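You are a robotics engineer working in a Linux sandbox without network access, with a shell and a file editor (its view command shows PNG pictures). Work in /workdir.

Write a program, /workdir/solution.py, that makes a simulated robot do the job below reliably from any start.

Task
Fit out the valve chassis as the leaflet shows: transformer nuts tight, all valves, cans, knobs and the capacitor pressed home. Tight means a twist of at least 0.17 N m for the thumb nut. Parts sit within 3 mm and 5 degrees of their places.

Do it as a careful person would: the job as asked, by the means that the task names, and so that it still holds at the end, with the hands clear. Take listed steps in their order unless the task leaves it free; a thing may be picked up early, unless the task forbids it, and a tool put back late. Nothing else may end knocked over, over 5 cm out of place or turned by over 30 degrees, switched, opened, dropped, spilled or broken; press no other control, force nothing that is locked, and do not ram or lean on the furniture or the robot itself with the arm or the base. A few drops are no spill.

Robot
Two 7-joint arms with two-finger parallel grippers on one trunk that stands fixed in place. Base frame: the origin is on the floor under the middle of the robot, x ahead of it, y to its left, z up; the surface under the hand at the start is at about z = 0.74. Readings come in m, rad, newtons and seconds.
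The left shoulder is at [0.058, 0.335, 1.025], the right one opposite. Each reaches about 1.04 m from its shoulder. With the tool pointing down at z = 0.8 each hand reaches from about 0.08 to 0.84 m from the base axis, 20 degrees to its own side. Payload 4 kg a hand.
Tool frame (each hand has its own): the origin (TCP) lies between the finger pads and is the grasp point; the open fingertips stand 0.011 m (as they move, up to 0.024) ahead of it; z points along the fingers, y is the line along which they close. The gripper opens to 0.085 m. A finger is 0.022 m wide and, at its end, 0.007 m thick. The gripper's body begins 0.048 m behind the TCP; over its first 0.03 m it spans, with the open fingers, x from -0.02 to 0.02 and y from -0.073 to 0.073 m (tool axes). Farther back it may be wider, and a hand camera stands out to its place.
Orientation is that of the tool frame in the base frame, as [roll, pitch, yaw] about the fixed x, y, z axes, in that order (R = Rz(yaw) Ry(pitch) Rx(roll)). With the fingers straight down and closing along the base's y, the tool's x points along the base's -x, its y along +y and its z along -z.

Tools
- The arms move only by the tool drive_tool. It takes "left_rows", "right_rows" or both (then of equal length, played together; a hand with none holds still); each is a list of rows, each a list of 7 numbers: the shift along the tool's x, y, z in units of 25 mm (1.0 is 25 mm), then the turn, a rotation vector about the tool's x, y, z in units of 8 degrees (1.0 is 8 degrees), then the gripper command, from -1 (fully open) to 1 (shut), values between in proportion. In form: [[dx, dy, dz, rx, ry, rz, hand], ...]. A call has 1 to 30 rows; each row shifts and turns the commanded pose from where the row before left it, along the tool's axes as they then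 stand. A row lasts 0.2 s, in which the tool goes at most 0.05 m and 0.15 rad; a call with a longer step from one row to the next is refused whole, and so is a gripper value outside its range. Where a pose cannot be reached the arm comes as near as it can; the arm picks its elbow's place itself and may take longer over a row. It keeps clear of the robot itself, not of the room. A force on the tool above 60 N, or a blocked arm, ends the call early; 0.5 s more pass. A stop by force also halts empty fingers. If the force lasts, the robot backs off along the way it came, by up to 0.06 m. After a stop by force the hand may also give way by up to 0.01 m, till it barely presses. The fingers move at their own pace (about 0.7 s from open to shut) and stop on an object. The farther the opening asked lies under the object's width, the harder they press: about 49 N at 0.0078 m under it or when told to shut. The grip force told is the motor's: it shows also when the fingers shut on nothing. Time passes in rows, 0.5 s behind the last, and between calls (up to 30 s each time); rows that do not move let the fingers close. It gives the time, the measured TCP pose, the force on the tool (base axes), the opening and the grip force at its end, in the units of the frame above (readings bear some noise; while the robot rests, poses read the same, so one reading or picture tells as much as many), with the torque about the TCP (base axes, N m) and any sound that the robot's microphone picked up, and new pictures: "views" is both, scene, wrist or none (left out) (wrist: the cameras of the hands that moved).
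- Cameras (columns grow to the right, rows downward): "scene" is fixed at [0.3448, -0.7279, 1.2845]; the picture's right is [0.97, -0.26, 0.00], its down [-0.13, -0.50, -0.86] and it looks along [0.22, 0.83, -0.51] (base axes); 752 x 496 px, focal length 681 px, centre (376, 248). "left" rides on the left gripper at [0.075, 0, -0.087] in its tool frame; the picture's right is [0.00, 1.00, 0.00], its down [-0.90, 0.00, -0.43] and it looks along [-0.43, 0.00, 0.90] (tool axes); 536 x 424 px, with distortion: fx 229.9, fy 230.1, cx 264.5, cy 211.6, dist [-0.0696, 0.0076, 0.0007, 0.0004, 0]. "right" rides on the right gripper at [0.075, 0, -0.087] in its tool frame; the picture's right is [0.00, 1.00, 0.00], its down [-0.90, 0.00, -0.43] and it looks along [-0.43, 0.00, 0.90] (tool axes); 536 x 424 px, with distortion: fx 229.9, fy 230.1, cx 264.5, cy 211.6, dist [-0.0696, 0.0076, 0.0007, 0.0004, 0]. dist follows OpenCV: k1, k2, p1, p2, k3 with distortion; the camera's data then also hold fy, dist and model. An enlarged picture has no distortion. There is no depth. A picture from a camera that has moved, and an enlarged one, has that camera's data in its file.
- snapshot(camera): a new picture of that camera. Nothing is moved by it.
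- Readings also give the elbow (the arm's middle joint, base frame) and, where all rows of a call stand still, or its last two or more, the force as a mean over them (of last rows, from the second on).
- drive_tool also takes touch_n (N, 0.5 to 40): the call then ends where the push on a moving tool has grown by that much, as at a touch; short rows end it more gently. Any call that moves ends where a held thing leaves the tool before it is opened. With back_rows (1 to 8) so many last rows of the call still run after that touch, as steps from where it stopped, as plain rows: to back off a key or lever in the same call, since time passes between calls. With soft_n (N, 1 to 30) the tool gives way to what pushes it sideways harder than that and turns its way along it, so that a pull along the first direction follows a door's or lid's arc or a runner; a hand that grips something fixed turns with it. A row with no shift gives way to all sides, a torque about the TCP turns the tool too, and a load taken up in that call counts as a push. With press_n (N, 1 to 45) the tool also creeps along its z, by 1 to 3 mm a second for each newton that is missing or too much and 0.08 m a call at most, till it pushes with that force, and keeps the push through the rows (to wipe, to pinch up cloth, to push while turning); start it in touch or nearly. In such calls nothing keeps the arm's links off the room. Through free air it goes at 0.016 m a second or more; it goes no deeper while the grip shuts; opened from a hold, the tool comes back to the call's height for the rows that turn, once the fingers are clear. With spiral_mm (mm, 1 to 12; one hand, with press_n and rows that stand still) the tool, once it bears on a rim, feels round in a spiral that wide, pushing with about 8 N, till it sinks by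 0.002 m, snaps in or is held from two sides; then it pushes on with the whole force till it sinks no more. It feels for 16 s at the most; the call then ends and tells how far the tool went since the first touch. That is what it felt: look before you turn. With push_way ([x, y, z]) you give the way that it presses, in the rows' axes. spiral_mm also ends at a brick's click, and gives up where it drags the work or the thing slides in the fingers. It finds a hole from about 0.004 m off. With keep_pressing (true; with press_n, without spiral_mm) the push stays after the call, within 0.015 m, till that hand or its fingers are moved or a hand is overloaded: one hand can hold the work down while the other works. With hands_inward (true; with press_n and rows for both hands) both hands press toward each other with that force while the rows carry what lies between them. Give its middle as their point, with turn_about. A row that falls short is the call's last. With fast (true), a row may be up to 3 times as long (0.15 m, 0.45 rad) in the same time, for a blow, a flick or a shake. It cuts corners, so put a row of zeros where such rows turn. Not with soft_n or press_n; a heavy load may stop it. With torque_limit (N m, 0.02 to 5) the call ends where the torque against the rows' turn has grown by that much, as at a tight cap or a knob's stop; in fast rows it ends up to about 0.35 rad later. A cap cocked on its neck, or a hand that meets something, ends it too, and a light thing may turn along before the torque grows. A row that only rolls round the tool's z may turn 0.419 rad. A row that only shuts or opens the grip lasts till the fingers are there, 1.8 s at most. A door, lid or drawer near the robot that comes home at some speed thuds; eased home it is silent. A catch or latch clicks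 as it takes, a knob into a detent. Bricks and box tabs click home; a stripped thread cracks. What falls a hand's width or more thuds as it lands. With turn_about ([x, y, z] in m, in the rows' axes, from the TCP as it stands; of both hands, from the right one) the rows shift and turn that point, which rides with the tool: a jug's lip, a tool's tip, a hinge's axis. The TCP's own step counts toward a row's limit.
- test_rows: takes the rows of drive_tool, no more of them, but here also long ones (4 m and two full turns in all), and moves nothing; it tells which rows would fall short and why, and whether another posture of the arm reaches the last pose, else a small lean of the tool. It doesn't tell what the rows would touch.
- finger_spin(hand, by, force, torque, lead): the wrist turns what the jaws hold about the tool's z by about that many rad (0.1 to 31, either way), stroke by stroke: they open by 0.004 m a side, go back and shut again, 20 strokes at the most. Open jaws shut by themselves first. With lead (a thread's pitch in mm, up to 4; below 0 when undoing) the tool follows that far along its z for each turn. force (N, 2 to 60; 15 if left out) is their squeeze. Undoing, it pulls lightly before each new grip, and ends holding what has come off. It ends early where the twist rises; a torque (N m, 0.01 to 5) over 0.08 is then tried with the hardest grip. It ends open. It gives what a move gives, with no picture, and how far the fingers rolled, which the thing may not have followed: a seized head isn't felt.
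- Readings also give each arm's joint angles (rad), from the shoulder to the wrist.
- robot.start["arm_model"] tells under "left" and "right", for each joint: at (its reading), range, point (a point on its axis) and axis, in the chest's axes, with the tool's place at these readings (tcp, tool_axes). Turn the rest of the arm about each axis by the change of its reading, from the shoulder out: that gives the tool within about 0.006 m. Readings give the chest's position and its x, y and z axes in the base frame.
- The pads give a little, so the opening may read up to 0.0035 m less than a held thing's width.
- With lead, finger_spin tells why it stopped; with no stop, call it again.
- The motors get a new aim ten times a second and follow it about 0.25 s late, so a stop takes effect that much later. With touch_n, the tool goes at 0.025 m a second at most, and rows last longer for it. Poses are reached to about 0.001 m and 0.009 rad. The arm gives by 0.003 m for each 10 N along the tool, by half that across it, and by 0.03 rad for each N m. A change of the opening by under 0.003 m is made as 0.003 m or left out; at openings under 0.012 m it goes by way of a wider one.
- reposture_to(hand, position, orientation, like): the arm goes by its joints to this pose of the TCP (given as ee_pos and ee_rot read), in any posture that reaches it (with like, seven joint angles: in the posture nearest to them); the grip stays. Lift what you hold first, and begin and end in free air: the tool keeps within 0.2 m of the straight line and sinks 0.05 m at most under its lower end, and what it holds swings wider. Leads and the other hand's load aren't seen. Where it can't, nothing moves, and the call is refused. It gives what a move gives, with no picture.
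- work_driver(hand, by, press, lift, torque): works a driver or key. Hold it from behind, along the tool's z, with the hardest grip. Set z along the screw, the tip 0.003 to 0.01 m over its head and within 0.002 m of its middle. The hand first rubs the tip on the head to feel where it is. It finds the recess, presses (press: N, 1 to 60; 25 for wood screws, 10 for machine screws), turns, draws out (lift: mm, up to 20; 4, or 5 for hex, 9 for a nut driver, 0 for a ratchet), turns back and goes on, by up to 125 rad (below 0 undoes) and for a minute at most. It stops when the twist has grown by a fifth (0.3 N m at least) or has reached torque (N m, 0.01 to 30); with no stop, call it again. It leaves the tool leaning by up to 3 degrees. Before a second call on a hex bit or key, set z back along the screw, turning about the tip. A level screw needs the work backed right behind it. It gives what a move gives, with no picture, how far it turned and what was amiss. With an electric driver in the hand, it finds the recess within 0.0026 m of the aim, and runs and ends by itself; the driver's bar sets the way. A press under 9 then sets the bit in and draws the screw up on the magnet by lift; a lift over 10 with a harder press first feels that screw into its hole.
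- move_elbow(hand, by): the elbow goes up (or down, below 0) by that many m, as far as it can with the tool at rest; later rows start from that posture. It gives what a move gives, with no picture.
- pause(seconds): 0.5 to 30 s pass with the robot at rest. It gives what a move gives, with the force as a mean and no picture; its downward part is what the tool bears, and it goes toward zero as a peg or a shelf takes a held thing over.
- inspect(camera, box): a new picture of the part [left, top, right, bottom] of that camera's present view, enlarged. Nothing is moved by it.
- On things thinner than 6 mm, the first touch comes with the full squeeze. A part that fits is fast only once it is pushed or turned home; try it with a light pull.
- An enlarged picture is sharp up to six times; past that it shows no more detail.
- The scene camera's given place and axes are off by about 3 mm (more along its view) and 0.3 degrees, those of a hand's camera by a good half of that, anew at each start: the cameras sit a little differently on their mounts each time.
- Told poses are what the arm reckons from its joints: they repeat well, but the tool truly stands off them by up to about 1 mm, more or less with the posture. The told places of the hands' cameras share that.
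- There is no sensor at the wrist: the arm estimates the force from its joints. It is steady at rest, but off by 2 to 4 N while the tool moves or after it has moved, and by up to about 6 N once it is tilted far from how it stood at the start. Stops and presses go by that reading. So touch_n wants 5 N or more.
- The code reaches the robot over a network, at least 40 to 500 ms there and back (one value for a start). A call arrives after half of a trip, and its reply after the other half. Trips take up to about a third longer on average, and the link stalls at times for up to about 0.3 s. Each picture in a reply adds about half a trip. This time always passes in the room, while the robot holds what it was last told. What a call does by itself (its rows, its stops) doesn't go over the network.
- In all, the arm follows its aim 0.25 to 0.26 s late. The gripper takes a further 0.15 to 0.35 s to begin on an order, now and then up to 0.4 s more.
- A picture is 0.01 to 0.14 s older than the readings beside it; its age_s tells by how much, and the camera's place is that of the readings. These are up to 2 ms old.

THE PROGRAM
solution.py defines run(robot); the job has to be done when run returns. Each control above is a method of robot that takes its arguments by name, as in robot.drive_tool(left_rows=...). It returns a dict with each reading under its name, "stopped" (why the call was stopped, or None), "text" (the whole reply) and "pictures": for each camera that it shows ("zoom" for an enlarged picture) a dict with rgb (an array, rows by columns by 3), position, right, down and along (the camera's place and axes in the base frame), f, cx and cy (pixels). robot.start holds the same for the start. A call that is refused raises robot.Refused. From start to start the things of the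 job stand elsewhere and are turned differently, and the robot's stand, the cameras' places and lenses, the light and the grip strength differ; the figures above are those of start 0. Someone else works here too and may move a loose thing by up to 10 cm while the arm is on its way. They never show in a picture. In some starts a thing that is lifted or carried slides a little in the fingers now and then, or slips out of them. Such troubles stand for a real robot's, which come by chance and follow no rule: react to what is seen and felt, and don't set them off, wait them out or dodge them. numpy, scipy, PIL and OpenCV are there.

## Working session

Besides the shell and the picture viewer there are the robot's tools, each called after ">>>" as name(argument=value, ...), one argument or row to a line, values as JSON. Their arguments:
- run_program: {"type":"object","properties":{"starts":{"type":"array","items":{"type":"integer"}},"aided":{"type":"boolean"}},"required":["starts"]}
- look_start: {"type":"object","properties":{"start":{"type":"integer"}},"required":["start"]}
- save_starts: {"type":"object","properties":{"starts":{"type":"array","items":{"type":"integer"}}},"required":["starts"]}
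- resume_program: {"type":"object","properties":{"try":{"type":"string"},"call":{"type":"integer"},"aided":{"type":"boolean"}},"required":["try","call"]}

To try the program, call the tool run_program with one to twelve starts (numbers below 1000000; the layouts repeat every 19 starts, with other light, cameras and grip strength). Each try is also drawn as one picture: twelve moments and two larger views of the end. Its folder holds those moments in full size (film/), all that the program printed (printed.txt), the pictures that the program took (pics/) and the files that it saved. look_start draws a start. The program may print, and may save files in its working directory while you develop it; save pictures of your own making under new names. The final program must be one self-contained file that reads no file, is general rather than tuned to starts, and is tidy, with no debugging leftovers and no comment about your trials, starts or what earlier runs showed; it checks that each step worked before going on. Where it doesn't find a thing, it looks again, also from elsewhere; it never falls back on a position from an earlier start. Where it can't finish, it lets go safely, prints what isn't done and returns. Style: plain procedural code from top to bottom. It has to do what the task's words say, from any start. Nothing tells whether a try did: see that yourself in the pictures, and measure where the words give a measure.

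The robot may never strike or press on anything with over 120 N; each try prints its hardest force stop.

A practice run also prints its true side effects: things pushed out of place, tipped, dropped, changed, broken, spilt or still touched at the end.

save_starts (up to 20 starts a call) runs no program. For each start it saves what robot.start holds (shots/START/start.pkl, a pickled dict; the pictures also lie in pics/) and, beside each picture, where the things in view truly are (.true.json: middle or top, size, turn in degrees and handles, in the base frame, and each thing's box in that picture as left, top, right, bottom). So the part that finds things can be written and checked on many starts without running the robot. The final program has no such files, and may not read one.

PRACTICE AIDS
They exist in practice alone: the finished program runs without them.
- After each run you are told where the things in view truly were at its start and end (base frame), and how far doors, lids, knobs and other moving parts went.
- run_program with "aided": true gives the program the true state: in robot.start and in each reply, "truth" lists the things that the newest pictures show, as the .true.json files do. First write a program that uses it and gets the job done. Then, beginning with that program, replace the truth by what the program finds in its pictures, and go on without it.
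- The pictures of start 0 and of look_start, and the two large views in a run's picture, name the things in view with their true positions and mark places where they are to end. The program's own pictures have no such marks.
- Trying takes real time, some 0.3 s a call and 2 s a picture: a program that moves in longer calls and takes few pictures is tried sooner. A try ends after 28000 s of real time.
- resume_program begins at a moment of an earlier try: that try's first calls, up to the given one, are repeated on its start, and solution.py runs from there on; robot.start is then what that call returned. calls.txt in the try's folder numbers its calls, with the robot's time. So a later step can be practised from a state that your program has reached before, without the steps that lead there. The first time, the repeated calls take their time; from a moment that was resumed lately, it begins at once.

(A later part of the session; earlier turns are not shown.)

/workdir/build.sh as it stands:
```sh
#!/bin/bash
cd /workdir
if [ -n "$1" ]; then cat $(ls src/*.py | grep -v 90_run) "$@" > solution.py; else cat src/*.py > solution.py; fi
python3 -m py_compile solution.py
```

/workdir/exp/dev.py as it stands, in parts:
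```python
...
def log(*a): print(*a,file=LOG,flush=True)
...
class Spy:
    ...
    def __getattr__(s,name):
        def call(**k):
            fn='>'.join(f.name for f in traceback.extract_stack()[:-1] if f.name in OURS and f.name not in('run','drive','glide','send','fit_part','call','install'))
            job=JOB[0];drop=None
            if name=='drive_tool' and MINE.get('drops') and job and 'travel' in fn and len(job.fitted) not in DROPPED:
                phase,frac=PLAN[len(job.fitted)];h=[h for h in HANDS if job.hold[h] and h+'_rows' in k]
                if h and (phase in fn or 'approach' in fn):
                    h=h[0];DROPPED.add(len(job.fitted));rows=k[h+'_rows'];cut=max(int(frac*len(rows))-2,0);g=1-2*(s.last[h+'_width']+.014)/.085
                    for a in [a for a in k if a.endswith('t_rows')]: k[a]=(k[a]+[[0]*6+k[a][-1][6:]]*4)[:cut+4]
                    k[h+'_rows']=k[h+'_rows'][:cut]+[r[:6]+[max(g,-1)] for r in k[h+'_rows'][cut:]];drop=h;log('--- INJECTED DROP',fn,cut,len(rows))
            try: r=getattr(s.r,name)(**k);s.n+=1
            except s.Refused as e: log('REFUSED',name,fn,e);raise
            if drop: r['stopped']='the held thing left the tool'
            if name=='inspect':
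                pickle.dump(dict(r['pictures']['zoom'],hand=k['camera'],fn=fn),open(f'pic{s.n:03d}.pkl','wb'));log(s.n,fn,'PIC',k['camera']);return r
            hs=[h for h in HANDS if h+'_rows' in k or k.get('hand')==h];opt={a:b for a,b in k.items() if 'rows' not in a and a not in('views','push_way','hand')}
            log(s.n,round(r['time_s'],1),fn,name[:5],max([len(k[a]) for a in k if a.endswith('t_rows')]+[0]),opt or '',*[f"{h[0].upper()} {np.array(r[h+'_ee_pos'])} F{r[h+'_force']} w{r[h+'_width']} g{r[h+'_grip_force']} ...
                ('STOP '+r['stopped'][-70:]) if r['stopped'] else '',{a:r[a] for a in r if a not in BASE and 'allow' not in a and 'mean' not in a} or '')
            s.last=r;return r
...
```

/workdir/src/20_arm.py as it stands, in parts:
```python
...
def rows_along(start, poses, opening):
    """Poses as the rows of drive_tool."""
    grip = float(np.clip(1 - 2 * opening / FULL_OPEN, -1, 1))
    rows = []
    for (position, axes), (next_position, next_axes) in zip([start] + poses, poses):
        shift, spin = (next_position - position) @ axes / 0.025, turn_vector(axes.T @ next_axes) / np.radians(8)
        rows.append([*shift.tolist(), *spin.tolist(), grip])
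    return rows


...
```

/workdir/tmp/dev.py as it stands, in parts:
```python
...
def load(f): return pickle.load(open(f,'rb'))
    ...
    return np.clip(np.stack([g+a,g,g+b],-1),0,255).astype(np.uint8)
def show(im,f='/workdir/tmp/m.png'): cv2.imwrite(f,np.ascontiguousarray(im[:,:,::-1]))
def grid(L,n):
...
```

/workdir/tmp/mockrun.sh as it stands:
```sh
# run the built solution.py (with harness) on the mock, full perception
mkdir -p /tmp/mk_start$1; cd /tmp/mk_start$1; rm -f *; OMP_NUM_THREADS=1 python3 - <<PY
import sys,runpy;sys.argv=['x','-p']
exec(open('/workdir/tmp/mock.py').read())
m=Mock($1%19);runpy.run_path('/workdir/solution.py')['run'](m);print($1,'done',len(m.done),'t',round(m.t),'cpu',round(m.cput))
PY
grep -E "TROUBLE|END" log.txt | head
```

View /workdir/tmp/last0.png

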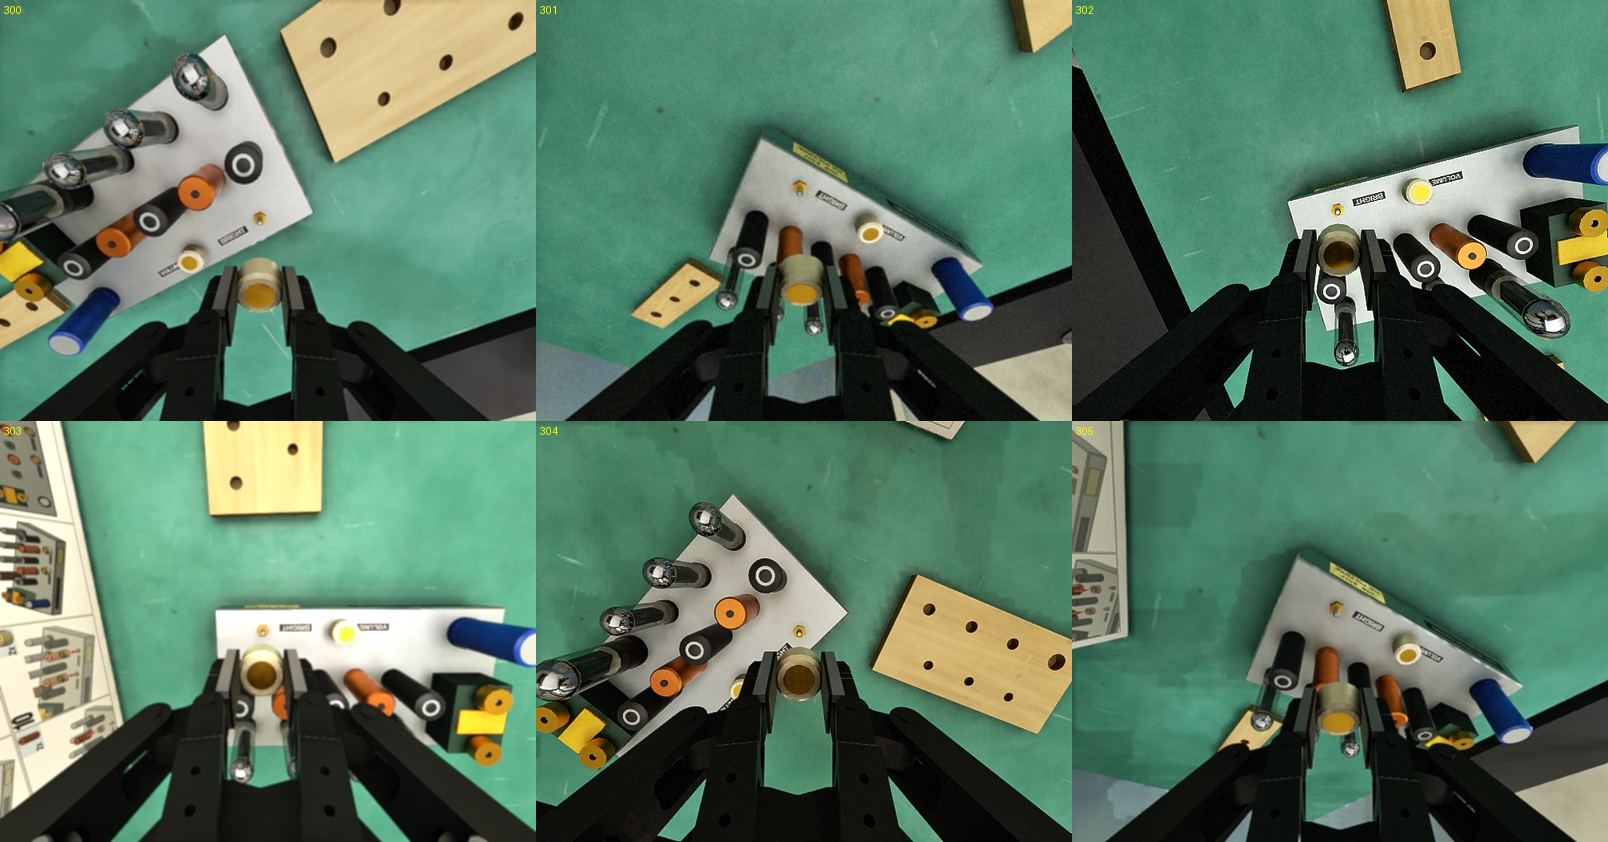

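View /workdir/tmp/last1.png

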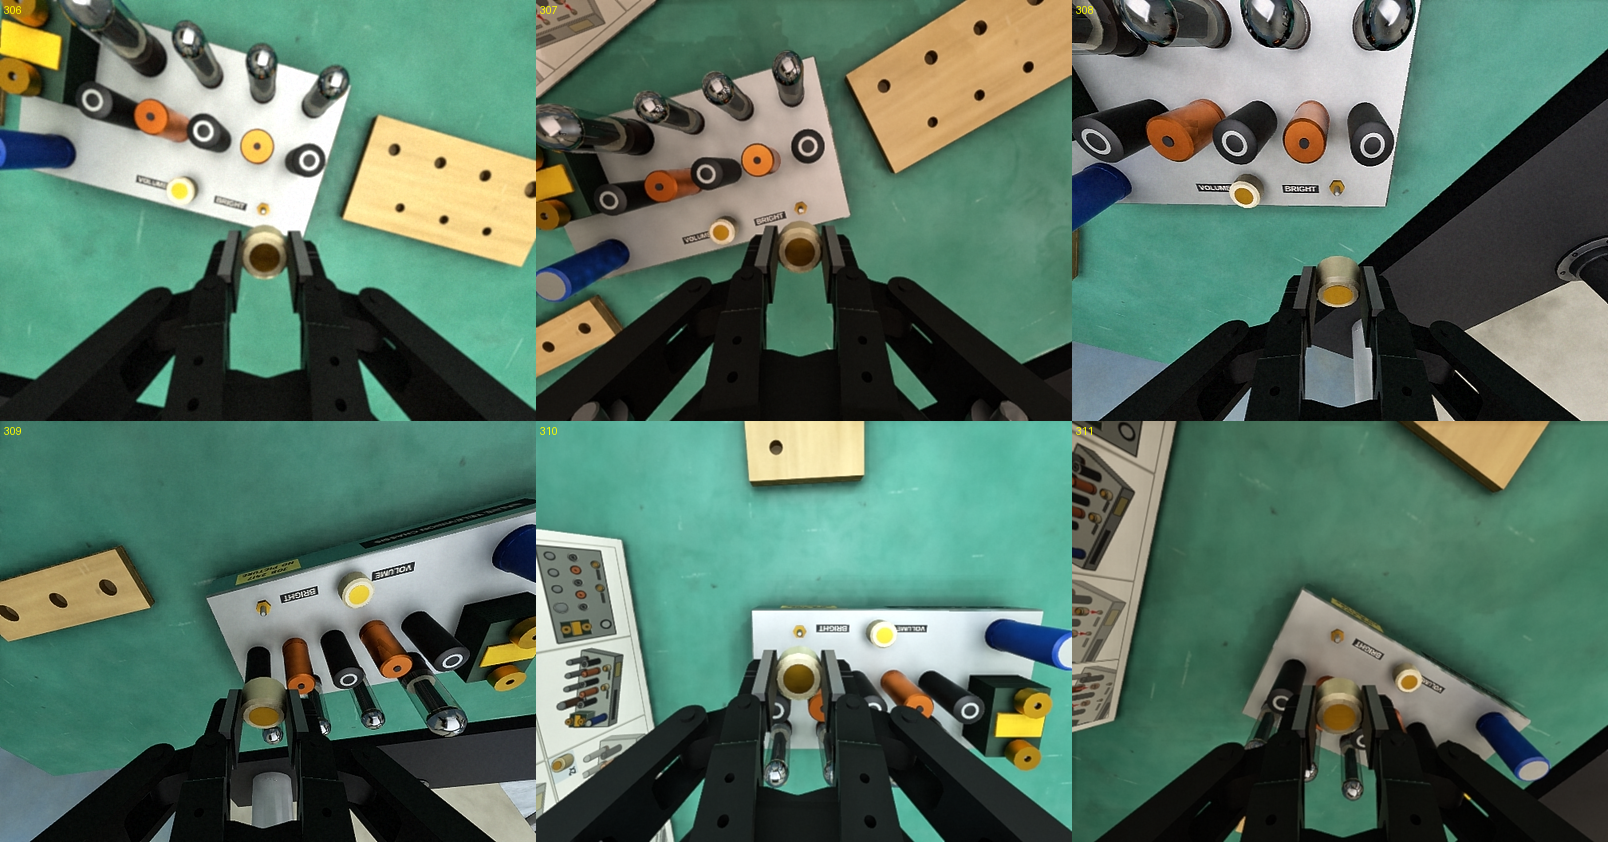

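```bash
cd /workdir && cat > tmp/nutpics.py <<'E'
import sys,glob,json,re
import numpy as np,cv2
# nutpics.py RUN  x,y per start from argv pairs -> crops of the transformer in the best late picture
run=sys.argv[1]; T=json.loads(sys.argv[2]); L=[]
for s,(x,y) in T.items():
    d=f'/workdir/runs/{run}_start{s}'
    fs=sorted(glob.glob(d+'/pics/*_zoom.json'),key=lambda f:int(f.split('/')[-1].split('_')[0]))
    best=None
    for f in fs[-24:]:
        c=json.load(open(f));R=np.array([c['right'],c['down'],c['along']]);p=R@(np.array([x,y,.825])-c['position'])
        if p[2]<.05: continue
        u,v=p[:2]/p[2]*c['f']+[c['cx'],c['cy']];h=.05*c['f']/p[2]
        if h<u<536-h and h<v<300-h*.5 and (best is None or h>best[0]): best=h,u,v,f
    h,u,v,f=best;im=cv2.imread(f[:-4]+'png');k=150/h
    im=cv2.warpAffine(im,np.float32([[k,0,150-k*u],[0,k,150-k*v]]),(300,300),flags=cv2.INTER_CUBIC);cv2.putText(im,s+' '+f.split('/')[-1][:3],(3,14),0,.5,(0,255,255),1);L.append(im)
while len(L)%4: L.append(0*L[0])
cv2.imwrite('/workdir/tmp/m.png',np.vstack([np.hstack(L[i:i+4]) for i in range(0,len(L),4)]))
E
python3 tmp/nutpics.py 031 '{"300":[0.619,0.204],"301":[0.367,0.218],"302":[0.641,0.121],"303":[0.45,0.016],"304":[0.414,0.182],"305":[0.384,0.183],"306":[0.617,0.208],"307":[0.701,0.095],"308":[0.535,0.17],"309":[0.45,0.028],"310":[0.413,0.055],"311":[0.407,0.22]}'
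```

```text
(no output)
```

View /workdir/tmp/m.png

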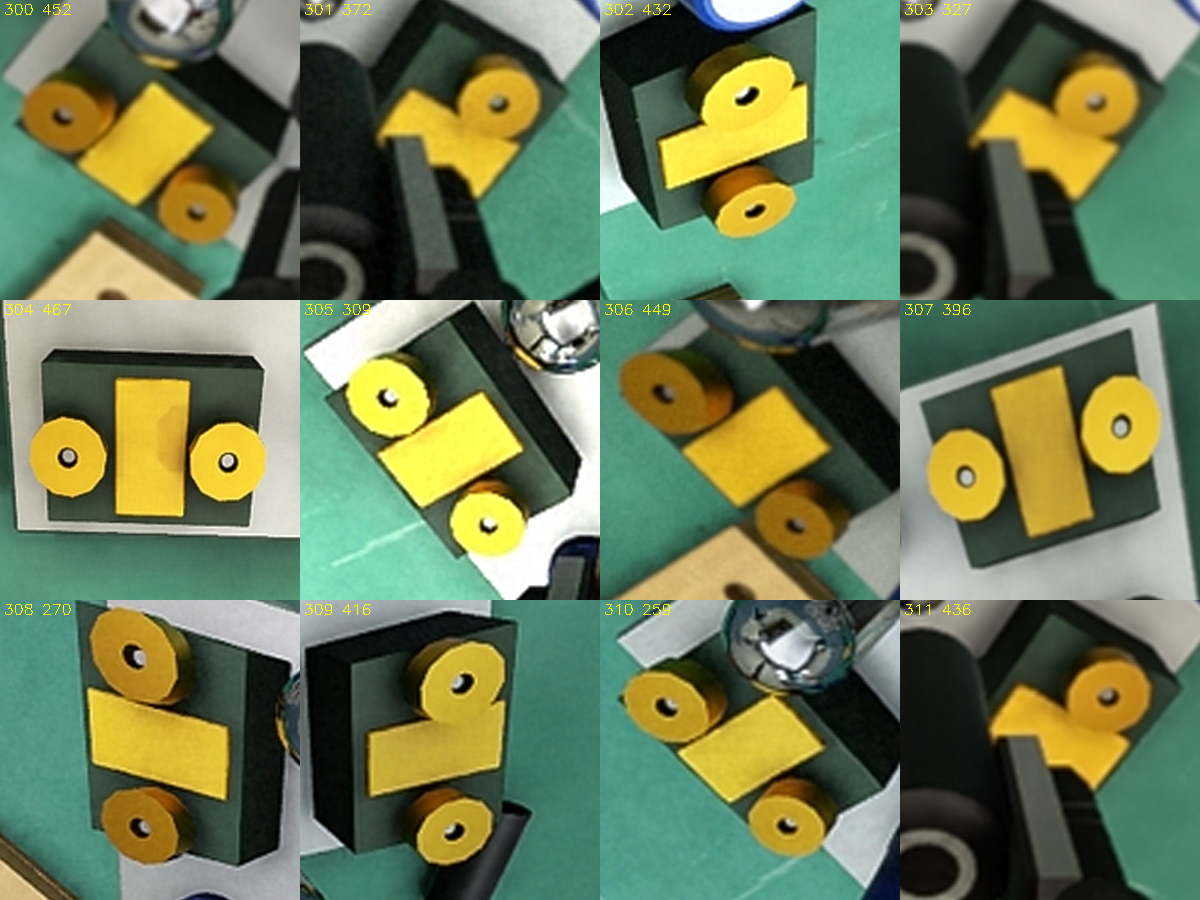

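View /workdir/runs/031_start307/film/11_1220s.png

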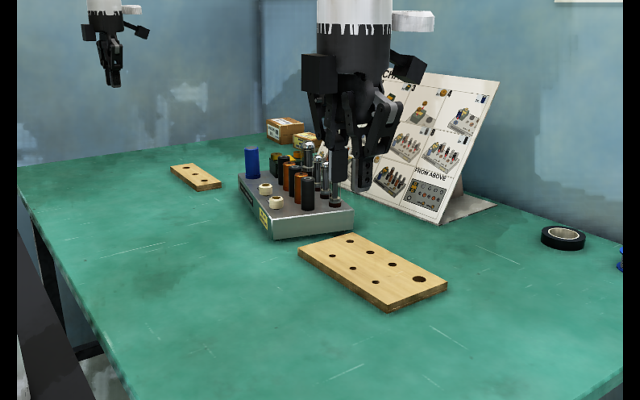

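```bash
cd /workdir && cp solution.py tmp/solution_run031.py && cp -r src tmp/src_run031 && python3 - <<'E'
s=open('exp/dev.py').read()
old="log(s.n,fn,'PIC',k['camera']);return r"
new="log(s.n,fn,'PIC',k['camera']);r.get('truth') and pickle.dump(r['truth'],open(f'truth{s.n:03d}.pkl','wb'));return r"
assert old in s
open('exp/dev.py','w').write(s.replace(old,new))
E
cat exp/cfg.json; ./build.sh src/90_run.py exp/dev.py && timeout 500 bash tmp/mockrun.sh 306 2>&1 | tail -3
```

```text
{"all": {}}
306 done 18 t 903 cpu 104
!!! TROUBLE the coil can did not stay in its socket
END real 113
```

>>> run_program(
  starts=[300,301,304,306,309,311],
  aided=true,
)

```text
start 300: the program ran to its end; ended at 1492 s after 545 calls; force stops 0; side effects: none; picture: runs/032_start300/film.png
truly, at the start (base frame, m): valve chassis middle [0.593, 0.096, 0.785], turned -90.0 degrees; mains transformer middle [0.719, 0.457, 0.758], turned -85.0 degrees; small valve middle [0.497, -0.141, 0.749], turned 179.0 degrees; small valve middle [0.638, -0.397, 0.749], turned -157.0 degrees; small valve middle [0.675, -0.144, 0.749], turned 168.0 degrees; tall valve middle [0.513, -0.261, 0.751], turned 175.0 degrees; tall valve middle [0.733, -0.103, 0.751], turned -63.0 degrees; tall valve middle [0.705, -0.372, 0.751], turned -47.0 degrees; large valve middle [0.342, -0.091, 0.755], turned -170.0 degrees; copper coil can middle [0.464, 0.505, 0.753], turned 133.0 degrees; copper coil can middle [0.485, 0.3, 0.753], turned -4.0 degrees; smoothing capacitor middle [0.655, 0.328, 0.755], turned 117.0 degrees; screening can middle [0.914, -0.147, 0.753], turned 131.0 degrees; screening can middle [0.812, -0.152, 0.769], turned -114.0 degrees; screening can middle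 [0.778, -0.225, 0.753], turned 87.0 degrees; control knob middle [0.74, 0.229, 0.749], turned 18.0 degrees
truly, at the end (base frame, m): valve chassis middle [0.592, 0.095, 0.785], turned -90.0 degrees; mains transformer middle [0.617, 0.203, 0.804], turned -90.0 degrees; small valve middle [0.59, 0.055, 0.813], turned -98.0 degrees; small valve middle [0.59, -0.025, 0.813], turned -98.0 degrees; tall valve middle [0.644, -0.025, 0.824], turned 145.0 degrees; tall valve middle [0.644, 0.026, 0.824], turned -113.0 degrees; tall valve middle [0.644, 0.076, 0.824], turned -112.0 degrees; large valve middle [0.644, 0.134, 0.832], turned -82.0 degrees; copper coil can middle [0.59, 0.095, 0.816], turned 148.0 degrees; copper coil can middle [0.59, 0.015, 0.816], turned -19.0 degrees; smoothing capacitor middle [0.538, 0.203, 0.82], turned 144.0 degrees; screening can middle [0.591, -0.025, 0.816], turned -120.0 degrees; screening can middle [0.59, 0.135, 0.816], turned -78.0 degrees; screening can middle [0.59, 0.055, 0.817], turned -133.0 degrees; control knob middle [0.535, -0.005, 0.799], turned -21.0 degrees; control knob middle [0.535, 0.075, 0.799], turned 157.0 degrees
Setback: the jaws did not close on a nut.
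Setback: the coil can slipped out of the fingers.
Setback: the coil can came out again.

start 301: the program ran to its end; ended at 1233 s after 446 calls; force stops 0; side effects: none; picture: runs/032_start301/film.png
truly, at the start (base frame, m): valve chassis middle [0.478, 0.227, 0.785], turned 18.0 degrees; mains transformer middle [0.756, 0.637, 0.758], turned -86.0 degrees; small valve middle [0.739, 0.077, 0.749], turned 93.0 degrees; small valve middle [0.762, -0.24, 0.749], turned -153.0 degrees; small valve middle [0.721, -0.224, 0.749], turned 129.0 degrees; tall valve middle [0.503, -0.075, 0.751], turned 171.0 degrees; tall valve middle [0.767, -0.105, 0.751], turned -125.0 degrees; tall valve middle [0.696, 0.031, 0.751], turned 111.0 degrees; large valve middle [0.516, -0.274, 0.755], turned -134.0 degrees; copper coil can middle [0.677, 0.523, 0.753], turned -28.0 degrees; copper coil can middle [0.416, 0.577, 0.753], turned -128.0 degrees; smoothing capacitor middle [0.38, 0.453, 0.755], turned -32.0 degrees; screening can middle [0.792, -0.003, 0.753], turned -24.0 degrees; screening can middle [0.697, 0.146, 0.753], turned -60.0 degrees; screening can middle [0.71, -0.12, 0.753], turned 27.0 degrees; control knob middle [0.444, 0.381, 0.749], turned 173.0 degrees
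truly, at the end (base frame, m): valve chassis middle [0.478, 0.227, 0.785], turned 18.0 degrees; mains transformer middle [0.366, 0.219, 0.804], turned 18.0 degrees; small valve middle [0.516, 0.237, 0.813], turned -80.0 degrees; small valve middle [0.592, 0.262, 0.813], turned -96.0 degrees; tall valve middle [0.48, 0.283, 0.824], turned -89.0 degrees; tall valve middle [0.576, 0.313, 0.824], turned -65.0 degrees; tall valve middle [0.528, 0.297, 0.824], turned 149.0 degrees; large valve middle [0.425, 0.265, 0.832], turned -79.0 degrees; copper coil can middle [0.478, 0.225, 0.816], turned 138.0 degrees; copper coil can middle [0.554, 0.25, 0.816], turned 139.0 degrees; smoothing capacitor middle [0.391, 0.142, 0.82], turned 130.0 degrees; screening can middle [0.592, 0.262, 0.816], turned -117.0 degrees; screening can middle [0.516, 0.237, 0.816], turned 152.0 degrees; screening can middle [0.44, 0.213, 0.816], turned -133.0 degrees; control knob middle [0.59, 0.203, 0.799], turned 120.0 degrees; control knob middle [0.514, 0.179, 0.799], turned 138.0 degrees

start 304: the program ran to its end; ended at 1948 s after 931 calls; force stops 0; side effects: bay green spare0 was pushed out of place; picture: runs/032_start304/film.png
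truly, at the start (base frame, m): valve chassis middle [0.501, 0.113, 0.785], turned -25.0 degrees; mains transformer middle [0.465, 0.385, 0.758], turned 105.0 degrees; small valve middle [0.691, -0.149, 0.749], turned -67.0 degrees; small valve middle [0.557, -0.062, 0.749], turned -121.0 degrees; small valve middle [0.492, -0.157, 0.749], turned 144.0 degrees; tall valve middle [0.636, -0.053, 0.751], turned 53.0 degrees; tall valve middle [0.769, 0.176, 0.751], turned -60.0 degrees; tall valve middle [0.749, -0.289, 0.751], turned 79.0 degrees; large valve middle [0.707, -0.202, 0.755], turned -34.0 degrees; copper coil can middle [0.594, 0.305, 0.753], turned -7.0 degrees; copper coil can middle [0.527, 0.346, 0.753], turned -176.0 degrees; smoothing capacitor middle [0.688, 0.335, 0.755], turned 72.0 degrees; screening can middle [0.755, -0.054, 0.753], turned 115.0 degrees; screening can middle [0.824, -0.148, 0.753], turned -110.0 degrees; screening can middle [0.724, 0.049, 0.753], turned 45.0 degrees; control knob middle [0.821, 0.428, 0.749], turned -37.0 degrees
truly, at the end (base frame, m): valve chassis middle [0.501, 0.113, 0.785], turned -25.0 degrees; mains transformer middle [0.414, 0.183, 0.804], turned 155.0 degrees; small valve middle [0.609, 0.061, 0.813], turned -138.0 degrees; small valve middle [0.463, 0.128, 0.813], turned 148.0 degrees; small valve middle [0.536, 0.094, 0.813], turned 148.0 degrees; tall valve middle [0.631, 0.11, 0.824], turned -104.0 degrees; tall valve middle [0.585, 0.13, 0.824], turned 127.0 degrees; tall valve middle [0.541, 0.152, 0.824], turned -93.0 degrees; large valve middle [0.488, 0.177, 0.832], turned 177.0 degrees; copper coil can middle [0.5, 0.112, 0.816], turned 94.0 degrees; copper coil can middle [0.571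, 0.077, 0.821], turned 130.0 degrees; smoothing capacitor middle [0.38, 0.11, 0.82], turned 128.0 degrees; screening can middle [0.536, 0.095, 0.816], turned 125.0 degrees; screening can middle [0.609, 0.061, 0.816], turned -157.0 degrees; screening can middle [0.464, 0.129, 0.816], turned 167.0 degrees; control knob middle [0.821, 0.428, 0.749], turned -37.0 degrees
Setback: the capacitor did not stay in its socket.
Setback: something is in the way of the fingers.
Setback: the coil can slipped out of the fingers.
Setback: the coil can does not snap in.
Setback: there is no room for the fingers round the coil can.
Setback: no loose coil can is to be seen.
Setback: the jaws did not close on a coil can.
Setback: the coil can looks different each time.
Setback: the coil can looks different each time.
Setback: the coil can looks different each time.
Setback: the coil can looks different each time.
Setback: the coil can looks different each time.
Setback: the coil can looks different each time.
Setback: there is no room for the fingers round the coil can.
Not done: coil can.
Not done: knob.
Not done: knob.

start 306: the program ran to its end; ended at 1248 s after 404 calls; force stops 0; side effects: none; picture: runs/032_start306/film.png
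truly, at the start (base frame, m): valve chassis middle [0.59, 0.1, 0.785], turned -90.0 degrees; mains transformer middle [0.681, 0.383, 0.758], turned -94.0 degrees; small valve middle [0.414, -0.037, 0.749], turned 122.0 degrees; small valve middle [0.717, 0.057, 0.749], turned 85.0 degrees; small valve middle [0.721, -0.113, 0.749], turned 119.0 degrees; tall valve middle [0.719, -0.041, 0.751], turned 75.0 degrees; tall valve middle [0.64, -0.393, 0.751], turned -79.0 degrees; tall valve middle [0.746, -0.206, 0.751], turned 93.0 degrees; large valve middle [0.404, 0.023, 0.755], turned 138.0 degrees; copper coil can middle [0.656, 0.458, 0.753], turned -173.0 degrees; copper coil can middle [0.458, 0.171, 0.753], turned 87.0 degrees; smoothing capacitor middle [0.734, 0.177, 0.755], turned 32.0 degrees; screening can middle [0.4, -0.341, 0.753], turned -150.0 degrees; screening can middle [0.825, -0.268, 0.753], turned 0.0 degrees; screening can middle [0.81, -0.137, 0.753], turned -41.0 degrees; control knob middle [0.547, 0.592, 0.749], turned -58.0 degrees
truly, at the end (base frame, m): valve chassis middle [0.59, 0.1, 0.785], turned -90.0 degrees; mains transformer middle [0.616, 0.209, 0.804], turned -90.0 degrees; small valve middle [0.588, 0.14, 0.813], turned -82.0 degrees; small valve middle [0.588, 0.06, 0.813], turned -97.0 degrees; tall valve middle [0.641, -0.02, 0.824], turned -100.0 degrees; tall valve middle [0.642, 0.08, 0.824], turned -112.0 degrees; tall valve middle [0.641, 0.03, 0.824], turned -113.0 degrees; large valve middle [0.641, 0.138, 0.832], turned -82.0 degrees; copper coil can middle [0.588, 0.02, 0.816], turned 150.0 degrees; copper coil can middle [0.588, 0.1, 0.816], turned -164.0 degrees; smoothing capacitor middle [0.536,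 0.208, 0.82], turned 134.0 degrees; screening can middle [0.588, 0.06, 0.816], turned -124.0 degrees; screening can middle [0.588, 0.14, 0.816], turned -105.0 degrees; screening can middle [0.588, -0.02, 0.816], turned -117.0 degrees; control knob middle [0.533, 0.08, 0.799], turned -98.0 degrees; control knob middle [0.533, 0.0, 0.799], turned -52.0 degrees

start 309: the program ran to its end; ended at 1184 s after 438 calls; force stops 0; side effects: none; picture: runs/032_start309/film.png
truly, at the start (base frame, m): valve chassis middle [0.499, 0.186, 0.785], turned 80.0 degrees; mains transformer middle [0.722, 0.63, 0.758], turned -38.0 degrees; small valve middle [0.57, -0.307, 0.749], turned 157.0 degrees; small valve middle [0.67, 0.072, 0.749], turned 130.0 degrees; small valve middle [0.652, 0.012, 0.749], turned 66.0 degrees; tall valve middle [0.492, -0.013, 0.751], turned -88.0 degrees; tall valve middle [0.726, 0.161, 0.751], turned 36.0 degrees; tall valve middle [0.831, -0.216, 0.751], turned 46.0 degrees; large valve middle [0.83, -0.292, 0.755], turned -40.0 degrees; copper coil can middle [0.645, 0.129, 0.753], turned 31.0 degrees; copper coil can middle [0.68, 0.461, 0.753], turned -177.0 degrees; smoothing capacitor middle [0.665, 0.539, 0.755], turned -23.0 degrees; screening can middle [0.353, -0.038, 0.753], turned -18.0 degrees; screening can middle [0.655, -0.369, 0.753], turned 81.0 degrees; screening can middle [0.767, -0.038, 0.753], turned 63.0 degrees; control knob middle [0.651, 0.222, 0.749], turned -141.0 degrees
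truly, at the end (base frame, m): valve chassis middle [0.499, 0.186, 0.785], turned 79.0 degrees; mains transformer middle [0.454, 0.085, 0.804], turned 80.0 degrees; small valve middle [0.492, 0.146, 0.813], turned 132.0 degrees; small valve middle [0.508, 0.225, 0.813], turned -78.0 degrees; tall valve middle [0.451, 0.216, 0.824], turned -123.0 degrees; tall valve middle [0.47, 0.314, 0.824], turned 177.0 degrees; tall valve middle [0.46, 0.265, 0.824], turned -79.0 degrees; large valve middle [0.441, 0.158, 0.832], turned -160.0 degrees; copper coil can middle [0.501, 0.186, 0.816], turned 154.0 degrees; copper coil can middle [0.515, 0.264, 0.816], turned 140.0 degrees; smoothing capacitor middle [0.532, 0.07, 0.82], turned -134.0 degrees; screening can middle [0.508, 0.225, 0.816], turned -100.0 degrees; screening can middle [0.492, 0.146, 0.817], turned -110.0 degrees; screening can middle [0.523, 0.304, 0.816], turned -103.0 degrees; control knob middle [0.559, 0.195, 0.799], turned -142.0 degrees; control knob middle [0.573, 0.274, 0.799], turned 69.0 degrees
Setback: the capacitor slipped out of the fingers.

start 311: the program ran to its end; ended at 1406 s after 580 calls; force stops 0; side effects: none; picture: runs/032_start311/film.png
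truly, at the start (base frame, m): valve chassis middle [0.514, 0.19, 0.785], turned -3.0 degrees; mains transformer middle [0.745, 0.612, 0.758], turned -2.0 degrees; small valve middle [0.555, 0.061, 0.749], turned 50.0 degrees; small valve middle [0.486, -0.133, 0.749], turned 118.0 degrees; small valve middle [0.699, -0.213, 0.749], turned -18.0 degrees; tall valve middle [0.739, -0.041, 0.751], turned 79.0 degrees; tall valve middle [0.551, -0.32, 0.751], turned -23.0 degrees; tall valve middle [0.501, -0.066, 0.751], turned 60.0 degrees; large valve middle [0.853, -0.223, 0.755], turned -138.0 degrees; copper coil can middle [0.483, 0.349, 0.753], turned -15.0 degrees; copper coil can middle [0.707, 0.238, 0.753], turned -106.0 degrees; smoothing capacitor middle [0.673, 0.524, 0.755], turned -35.0 degrees; screening can middle [0.616, 0.039, 0.753], turned 71.0 degrees; screening can middle [0.825, -0.126, 0.753], turned 41.0 degrees; screening can middle [0.618, -0.346, 0.753], turned -49.0 degrees; control knob middle [0.737, 0.35, 0.749], turned -79.0 degrees
truly, at the end (base frame, m): valve chassis middle [0.514, 0.19, 0.785], turned -3.0 degrees; mains transformer middle [0.408, 0.221, 0.804], turned -3.0 degrees; small valve middle [0.474, 0.19, 0.813], turned -130.0 degrees; small valve middle [0.554, 0.186, 0.813], turned -83.0 degrees; small valve middle [0.633, 0.182, 0.813], turned -117.0 degrees; tall valve middle [0.636, 0.237, 0.824], turned -62.0 degrees; tall valve middle [0.536, 0.241, 0.824], turned -86.0 degrees; tall valve middle [0.586, 0.239, 0.824], turned -71.0 degrees; large valve middle [0.478, 0.244, 0.832], turned -85.0 degrees; copper coil can middle [0.514, 0.188, 0.816], turned 117.0 degrees; copper coil can middle [0.594,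 0.184, 0.816], turned -161.0 degrees; smoothing capacitor middle [0.403, 0.141, 0.82], turned 146.0 degrees; screening can middle [0.554, 0.186, 0.816], turned -153.0 degrees; screening can middle [0.634, 0.182, 0.816], turned -110.0 degrees; screening can middle [0.474, 0.19, 0.816], turned -153.0 degrees; control knob middle [0.611, 0.128, 0.799], turned -72.0 degrees
Setback: the nut had to be tipped over.
Setback: the nut had to be tipped over.
Setback: the large valve slipped out of the fingers.
Setback: the screening can slipped out of the fingers.
```

```bash
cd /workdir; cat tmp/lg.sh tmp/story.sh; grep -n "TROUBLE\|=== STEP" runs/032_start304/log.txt
```

```text
# lg.sh RUN PATTERN [width]: compact log lines
sed -E "${NOJ-s/ J\[[^]]*\]//g;} s/\{.stopped in row[^}]*\}//; s/\{.stops so far[^}]*\}//; s/STOP ommanded pose now lies.*tool got/TOUCH/; s/hand out of reach, approached as far as the arm can/SHORT/; s/the (left|right) tool went since the first touch/went/; s/'//g; s/ drive / /; s/  +/ /g; s/\[ /[/g; s/ \]/]/g; s/([^0-9])0\.([0-9])/\1.\2/g; s/press_home>|approach>|pick>//; s/ mount.*wall/ wall/" runs/$1/log.txt | grep -E "$2" | cut -c1-${3:-170}
# story.sh RUN: picks, touches, troubles and what the surveys say about one kind
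bash /workdir/tmp/lg.sh $1 "TROUBLE|INJECT|CAPSIZ|picked|^ $2 |after $2|spiral|stud>lower.*touch|finge|home |nudge.*(touch|soft)|close_on>set|put_aside .*touch|press.*(push|touch)|left the tool" 400 | sed -E 's/ F\[[^]]*\]//; s/ fit -1.00 recv None//; s/set_nut_on>(drop_over_stud>|tighten )?//; s/ chassis.*//; s/\{by: 20.*\.8\}//; s/\{the (left|right) tool.*//; s/STOP.*held from two.*/SANK/; s/; the commanded pose.*//; s/STOP e held thing left the tool/LOST/; s/\{touch_n: [0-9]+\}//;s/([0-9]\.[0-9])[0-9]{5,}/\1/' | cut -c1-150
56:=== STEP 0 transformer call 36 real 106
74:=== STEP 1 nut call 49 real 139
98:=== STEP 2 nut call 68 real 354
123:=== STEP 3 capacitor call 88 real 586
192:!!! TROUBLE the capacitor did not stay in its socket
237:=== STEP 3 capacitor call 178 real 737
310:=== STEP 4 large valve call 244 real 879
335:=== STEP 5 tall valve call 264 real 922
359:=== STEP 6 tall valve call 283 real 965
367:!!! TROUBLE something is in the way of the fingers
409:=== STEP 6 tall valve call 316 real 1017
435:=== STEP 7 tall valve call 337 real 1073
459:=== STEP 8 small valve call 356 real 1113
486:=== STEP 9 small valve call 378 real 1159
511:=== STEP 10 small valve call 398 real 1200
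549:=== STEP 11 screening can call 428 real 1257
580:=== STEP 12 screening can call 452 real 1320
614:=== STEP 13 screening can call 479 real 1389
642:=== STEP 14 coil can call 500 real 1439
671:=== STEP 15 coil can call 522 real 1499
686:!!! TROUBLE the coil can slipped out of the fingers
718:=== STEP 15 coil can call 558 real 1565
751:!!! TROUBLE the coil can does not snap in
784:=== STEP 15 coil can call 612 real 1711
789:!!! TROUBLE there is no room for the fingers round the coil can
821:=== STEP 15 coil can call 642 real 1793
822:!!! TROUBLE no loose coil can is to be seen
854:=== STEP 15 coil can call 669 real 1846
868:!!! TROUBLE the jaws did not close on a coil can
900:=== STEP 15 coil can call 705 real 1921
922:!!! TROUBLE the coil can looks different each time
954:=== STEP 15 coil can call 743 real 2011
975:!!! TROUBLE the coil can looks different each time
1007:=== STEP 15 coil can call 780 real 2098
1028:!!! TROUBLE the coil can looks different each time
1060:=== STEP 15 coil can call 817 real 2190
1081:!!! TROUBLE the coil can looks different each time
1113:=== STEP 15 coil can call 854 real 2277
1134:!!! TROUBLE the coil can looks different each time
1166:=== STEP 15 coil can call 891 real 2363
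1187:!!! TROUBLE the coil can looks different each time
1219:=== STEP 15 coil can call 928 real 2447
1224:!!! TROUBLE there is no room for the fingers round the coil can
```

View /workdir/runs/032_start304/film.png

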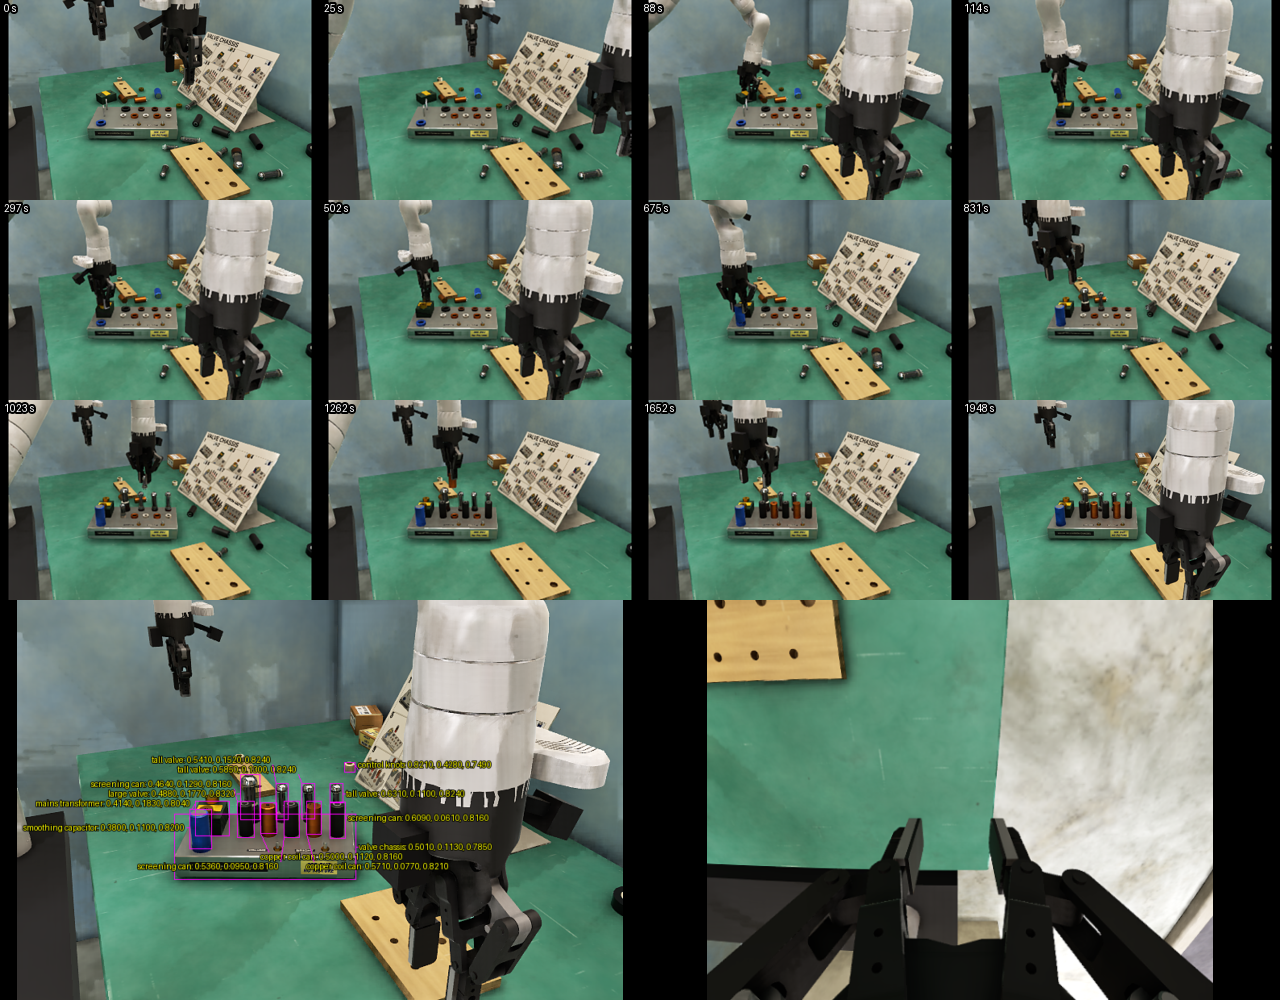

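```bash
cd /workdir && sed -n '671,790p' runs/032_start304/log.txt > tmp/x/log.txt 2>/dev/null || (mkdir -p runs/x && sed -n '671,790p' runs/032_start304/log.txt > runs/x/log.txt); mkdir -p runs/x; sed -n '671,790p' runs/032_start304/log.txt > runs/x/log.txt; bash tmp/lg.sh x . 260 | grep -v "survey>sweep"
```

```text
=== STEP 15 coil can call 522 real 1499
523 1275.8 look_at_end>travel 13 L [.4609 .4371 .88] F[1.9, 1.3, -.6] w.04 g.1 R [.4414 -.4598 .9801] F[-2.2, .3, 1.5] w.0343 g.1 
 before coil can [.5272 .3459 .753] ax[.05 -1. -0.] fit .85
524 look_at_end>look_closely>look PIC left
 after coil can [.5266 .3518 .753] ax[.05 -1. -0.] fit .85
525 1280.3 travel 12 L [.5278 .3329 .8301] F[-1.3, -.9, .0] w.04 g.1 
 before coil can [.527 .3453 .753] ax[-.05 1. 0.] fit .85
526 look_closely>look PIC left
 after coil can [.5276 .3447 .753] ax[-.04 1. 0.] fit .85
527 1282.0 pick 1 L [.5276 .3314 .7997] F[-1.4, .5, -.1] w.04 g.1 
528 1284.0 feel_toward 7 {touch_n: 10} L [.528 .3315 .7651] F[-2.1, 1.3, .2] w.04 g.1 
529 1285.4 close_on>set_grip 1 L [.5281 .3318 .7654] F[-1.1, -.4, .3] w.0252 g49.2 
 picked left cost 2.3 way .0 aside False hold coil can [-.013 -0. .0125] ax[-1. 0. -0.] fit -1.00 recv coil can [-0. 0. .026] ax[0. 0. -1.] fit -1.00
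530 1287.2 lift 6 {touch_n: 9} L [.5281 .3319 .7911] F[-1.6, .5, -1.1] w.0252 g49.3 
531 1291.2 hand_over>travel 23 L [.5436 .3136 .8235] F[.8, 3.0, -1.3] w.0 g39.4 STOP e held thing left the tool; the commanded pose is now the measured one 
!!! TROUBLE the coil can slipped out of the fingers
chassis [.4998 .1133 .74] -25.233909174775746 wall .752 [(leaflet, -1.0), (small rack, .96), (large rack, .96)]
 knob [.5862 .5951 .749] ax[0. 0. 1.] fit .92
 knob [.82 .4278 .749] ax[0. 0. 1.] fit .89
 coil can [.4878 .252 .753] ax[.5 .87 0.] fit .83
=== STEP 15 coil can call 558 real 1565
559 1331.3 look_at_end>travel 16 L [.4402 .5425 .9803] F[-.7, .9, .1] w.06 g.1 R [.4069 .2188 .8921] F[-1.1, .2, 1.6] w.0404 g.0 
 before coil can [.4878 .252 .753] ax[.5 .87 0.] fit .83
560 look_at_end>look_closely>look PIC right
 after coil can [.487 .2513 .753] ax[.5 .87 0.] fit .83
561 1336.6 travel 15 L [.4968 .2685 .8296] F[-1.1, .9, -.7] w.04 g.1 R [.4386 -.4603 .9804] F[-1.6, -.1, -.5] w.0404 g.1 
 before coil can [.4903 .2569 .753] ax[-.5 -.87 -0.] fit .83
562 look_closely>look PIC left
 after coil can [.49 .2572 .753] ax[-.5 -.87 -0.] fit .83
563 1338.4 pick 1 L [.4964 .2687 .7998] F[-1.3, .2, -.9] w.04 g.1 
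564 1340.4 feel_toward 7 {touch_n: 10} L [.4966 .2689 .7649] F[-.5, -.7, -1.9] w.04 g.1 
565 1341.8 close_on>set_grip 1 L [.4966 .269 .765] F[-.5, -.6, -1.5] w.0256 g48.9 
 picked left cost 2.7 way .0 aside False hold coil can [-.013 -0. .0125] ax[-1. 0. 0.] fit -1.00 recv coil can [-0. 0. .026] ax[0. 0. -1.] fit -1.00
566 1343.6 lift 6 {touch_n: 9} L [.4974 .2685 .7906] F[-1.4, .5, -2.2] w.0256 g48.6 
567 1348.7 hand_over>travel 17 L [.5505 .318 .8591] F[.8, 2.8, -1.5] w.0256 g48.6 R [.5485 .247 .9135] F[1.6, -1.3, -2.0] w.0544 g.1 
568 1351.3 hand_over>feel_toward 10 {touch_n: 10} R [.548 .2826 .8774] F[.3, -4.4, 1.9] w.0544 g.0 
569 1353.7 hand_over>close_on>set_grip 1 R [.5482 .2821 .8779] F[.2, -5.1, 1.2] w.026 g48.3 
570 1354.9 hand_over>let_go>set_grip 1 L [.5502 .3179 .8596] F[.1, 2.5, -1.3] w.046 g.0 
571 1355.8 hand_over 2 L [.5503 .361 .902] F[2.1, 2.4, -1.4] w.046 g.0 
572 1360.6 travel 19 L [.4402 .5418 .9803] F[-.1, -.5, -1.6] w.046 g.0 R [.5721 .0759 .9454] F[-.3, .5, .4] w.026 g48.3 
573 look PIC right
574 1362.3 approach 1 R [.5722 .0742 .9455] F[-1.1, -1.2, .5] w.026 g48.9 
 home [.573 .0736 .8407] chassis [.5001 .1114 .74] -25.23
575 1363.3 lower 2 R [.5724 .0746 .8599] F[-1.2, -1.5, 2.3] w.026 g48.4 
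576 1365.2 lower 7 {touch_n: 6} R [.5717 .0742 .8412] F[-1.8, -.5, 1.6] w.026 g48.6 TOUCH 
577 1366.8 press>push 5 {press_n: 32.076} R [.5713 .074 .8413] F[1.2, 1.7, 30.0] w.026 g49.3 
578 1369.4 press_harder>press>push 10 {press_n: 32.538} R [.5713 .074 .8412] F[1.0, 2.1, 33.2] w.026 g48.6 
579 1371.1 press_harder>let_go>set_grip 1 R [.5715 .0743 .841] F[-1.7, -.4, -.7] w.0343 g.0 
580 1372.3 press_harder>withdraw 3 R [.5719 .0738 .8815] F[.6, .8, -.4] w.0343 g.0 
581 1373.7 press_harder>set_grip 1 R [.5718 .0739 .881] F[1.0, 1.2, 1.6] w.0 g36.1 
582 1374.5 press_harder>lower 1 R [.5723 .0749 .8808] F[-.6, .8, 1.4] w.0 g35.9 
583 1376.0 press_harder>lower 6 {touch_n: 6} R [.5722 .0753 .8722] F[.4, .2, 1.7] w.0 g37.9 TOUCH 
584 1380.1 press_harder>press>push 15 {press_n: 45} R [.572 .0742 .8725] F[-1.1, .1, 3.2] w.0 g35.6 STOP hand): the arm was blocked; the commanded pose is now the measured one 
!!! TROUBLE the coil can does not snap in
585 1381.5 withdraw 4 R [.5721 .0735 .9448] F[1.0, 1.2, -.2] w.0 g36.7 
chassis [.5 .1134 .74] -25.20458581575468 wall .69 [(leaflet, -1.0), (small rack, .91), (large rack, .82)]
 knob [.5864 .5951 .749] ax[0. 0. 1.] fit .88
 knob [.8202 .4284 .749] ax[0. 0. 1.] fit .88
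 coil can [.5698 .0788 .798] ax[-.99 .13 0.] fit .55
=== STEP 15 coil can call 612 real 1711
613 1428.2 look_at_end>travel 15 L [.4401 .4798 .9806] F[-2.3, -1.3, -1.0] w.06 g.1 R [.4302 .0903 .9053] F[-2.3, -2.0, .0] w.04 g.1 
 before coil can [.5698 .0788 .798] ax[.99 -.13 -0.] fit .55
614 look_at_end>look_closely>look PIC right
 after coil can [.5894 .0849 .798] ax[.97 -.25 -0.] fit .55
!!! TROUBLE there is no room for the fingers round the coil canbash: tmp/x/log.txt: No such file or directory
```

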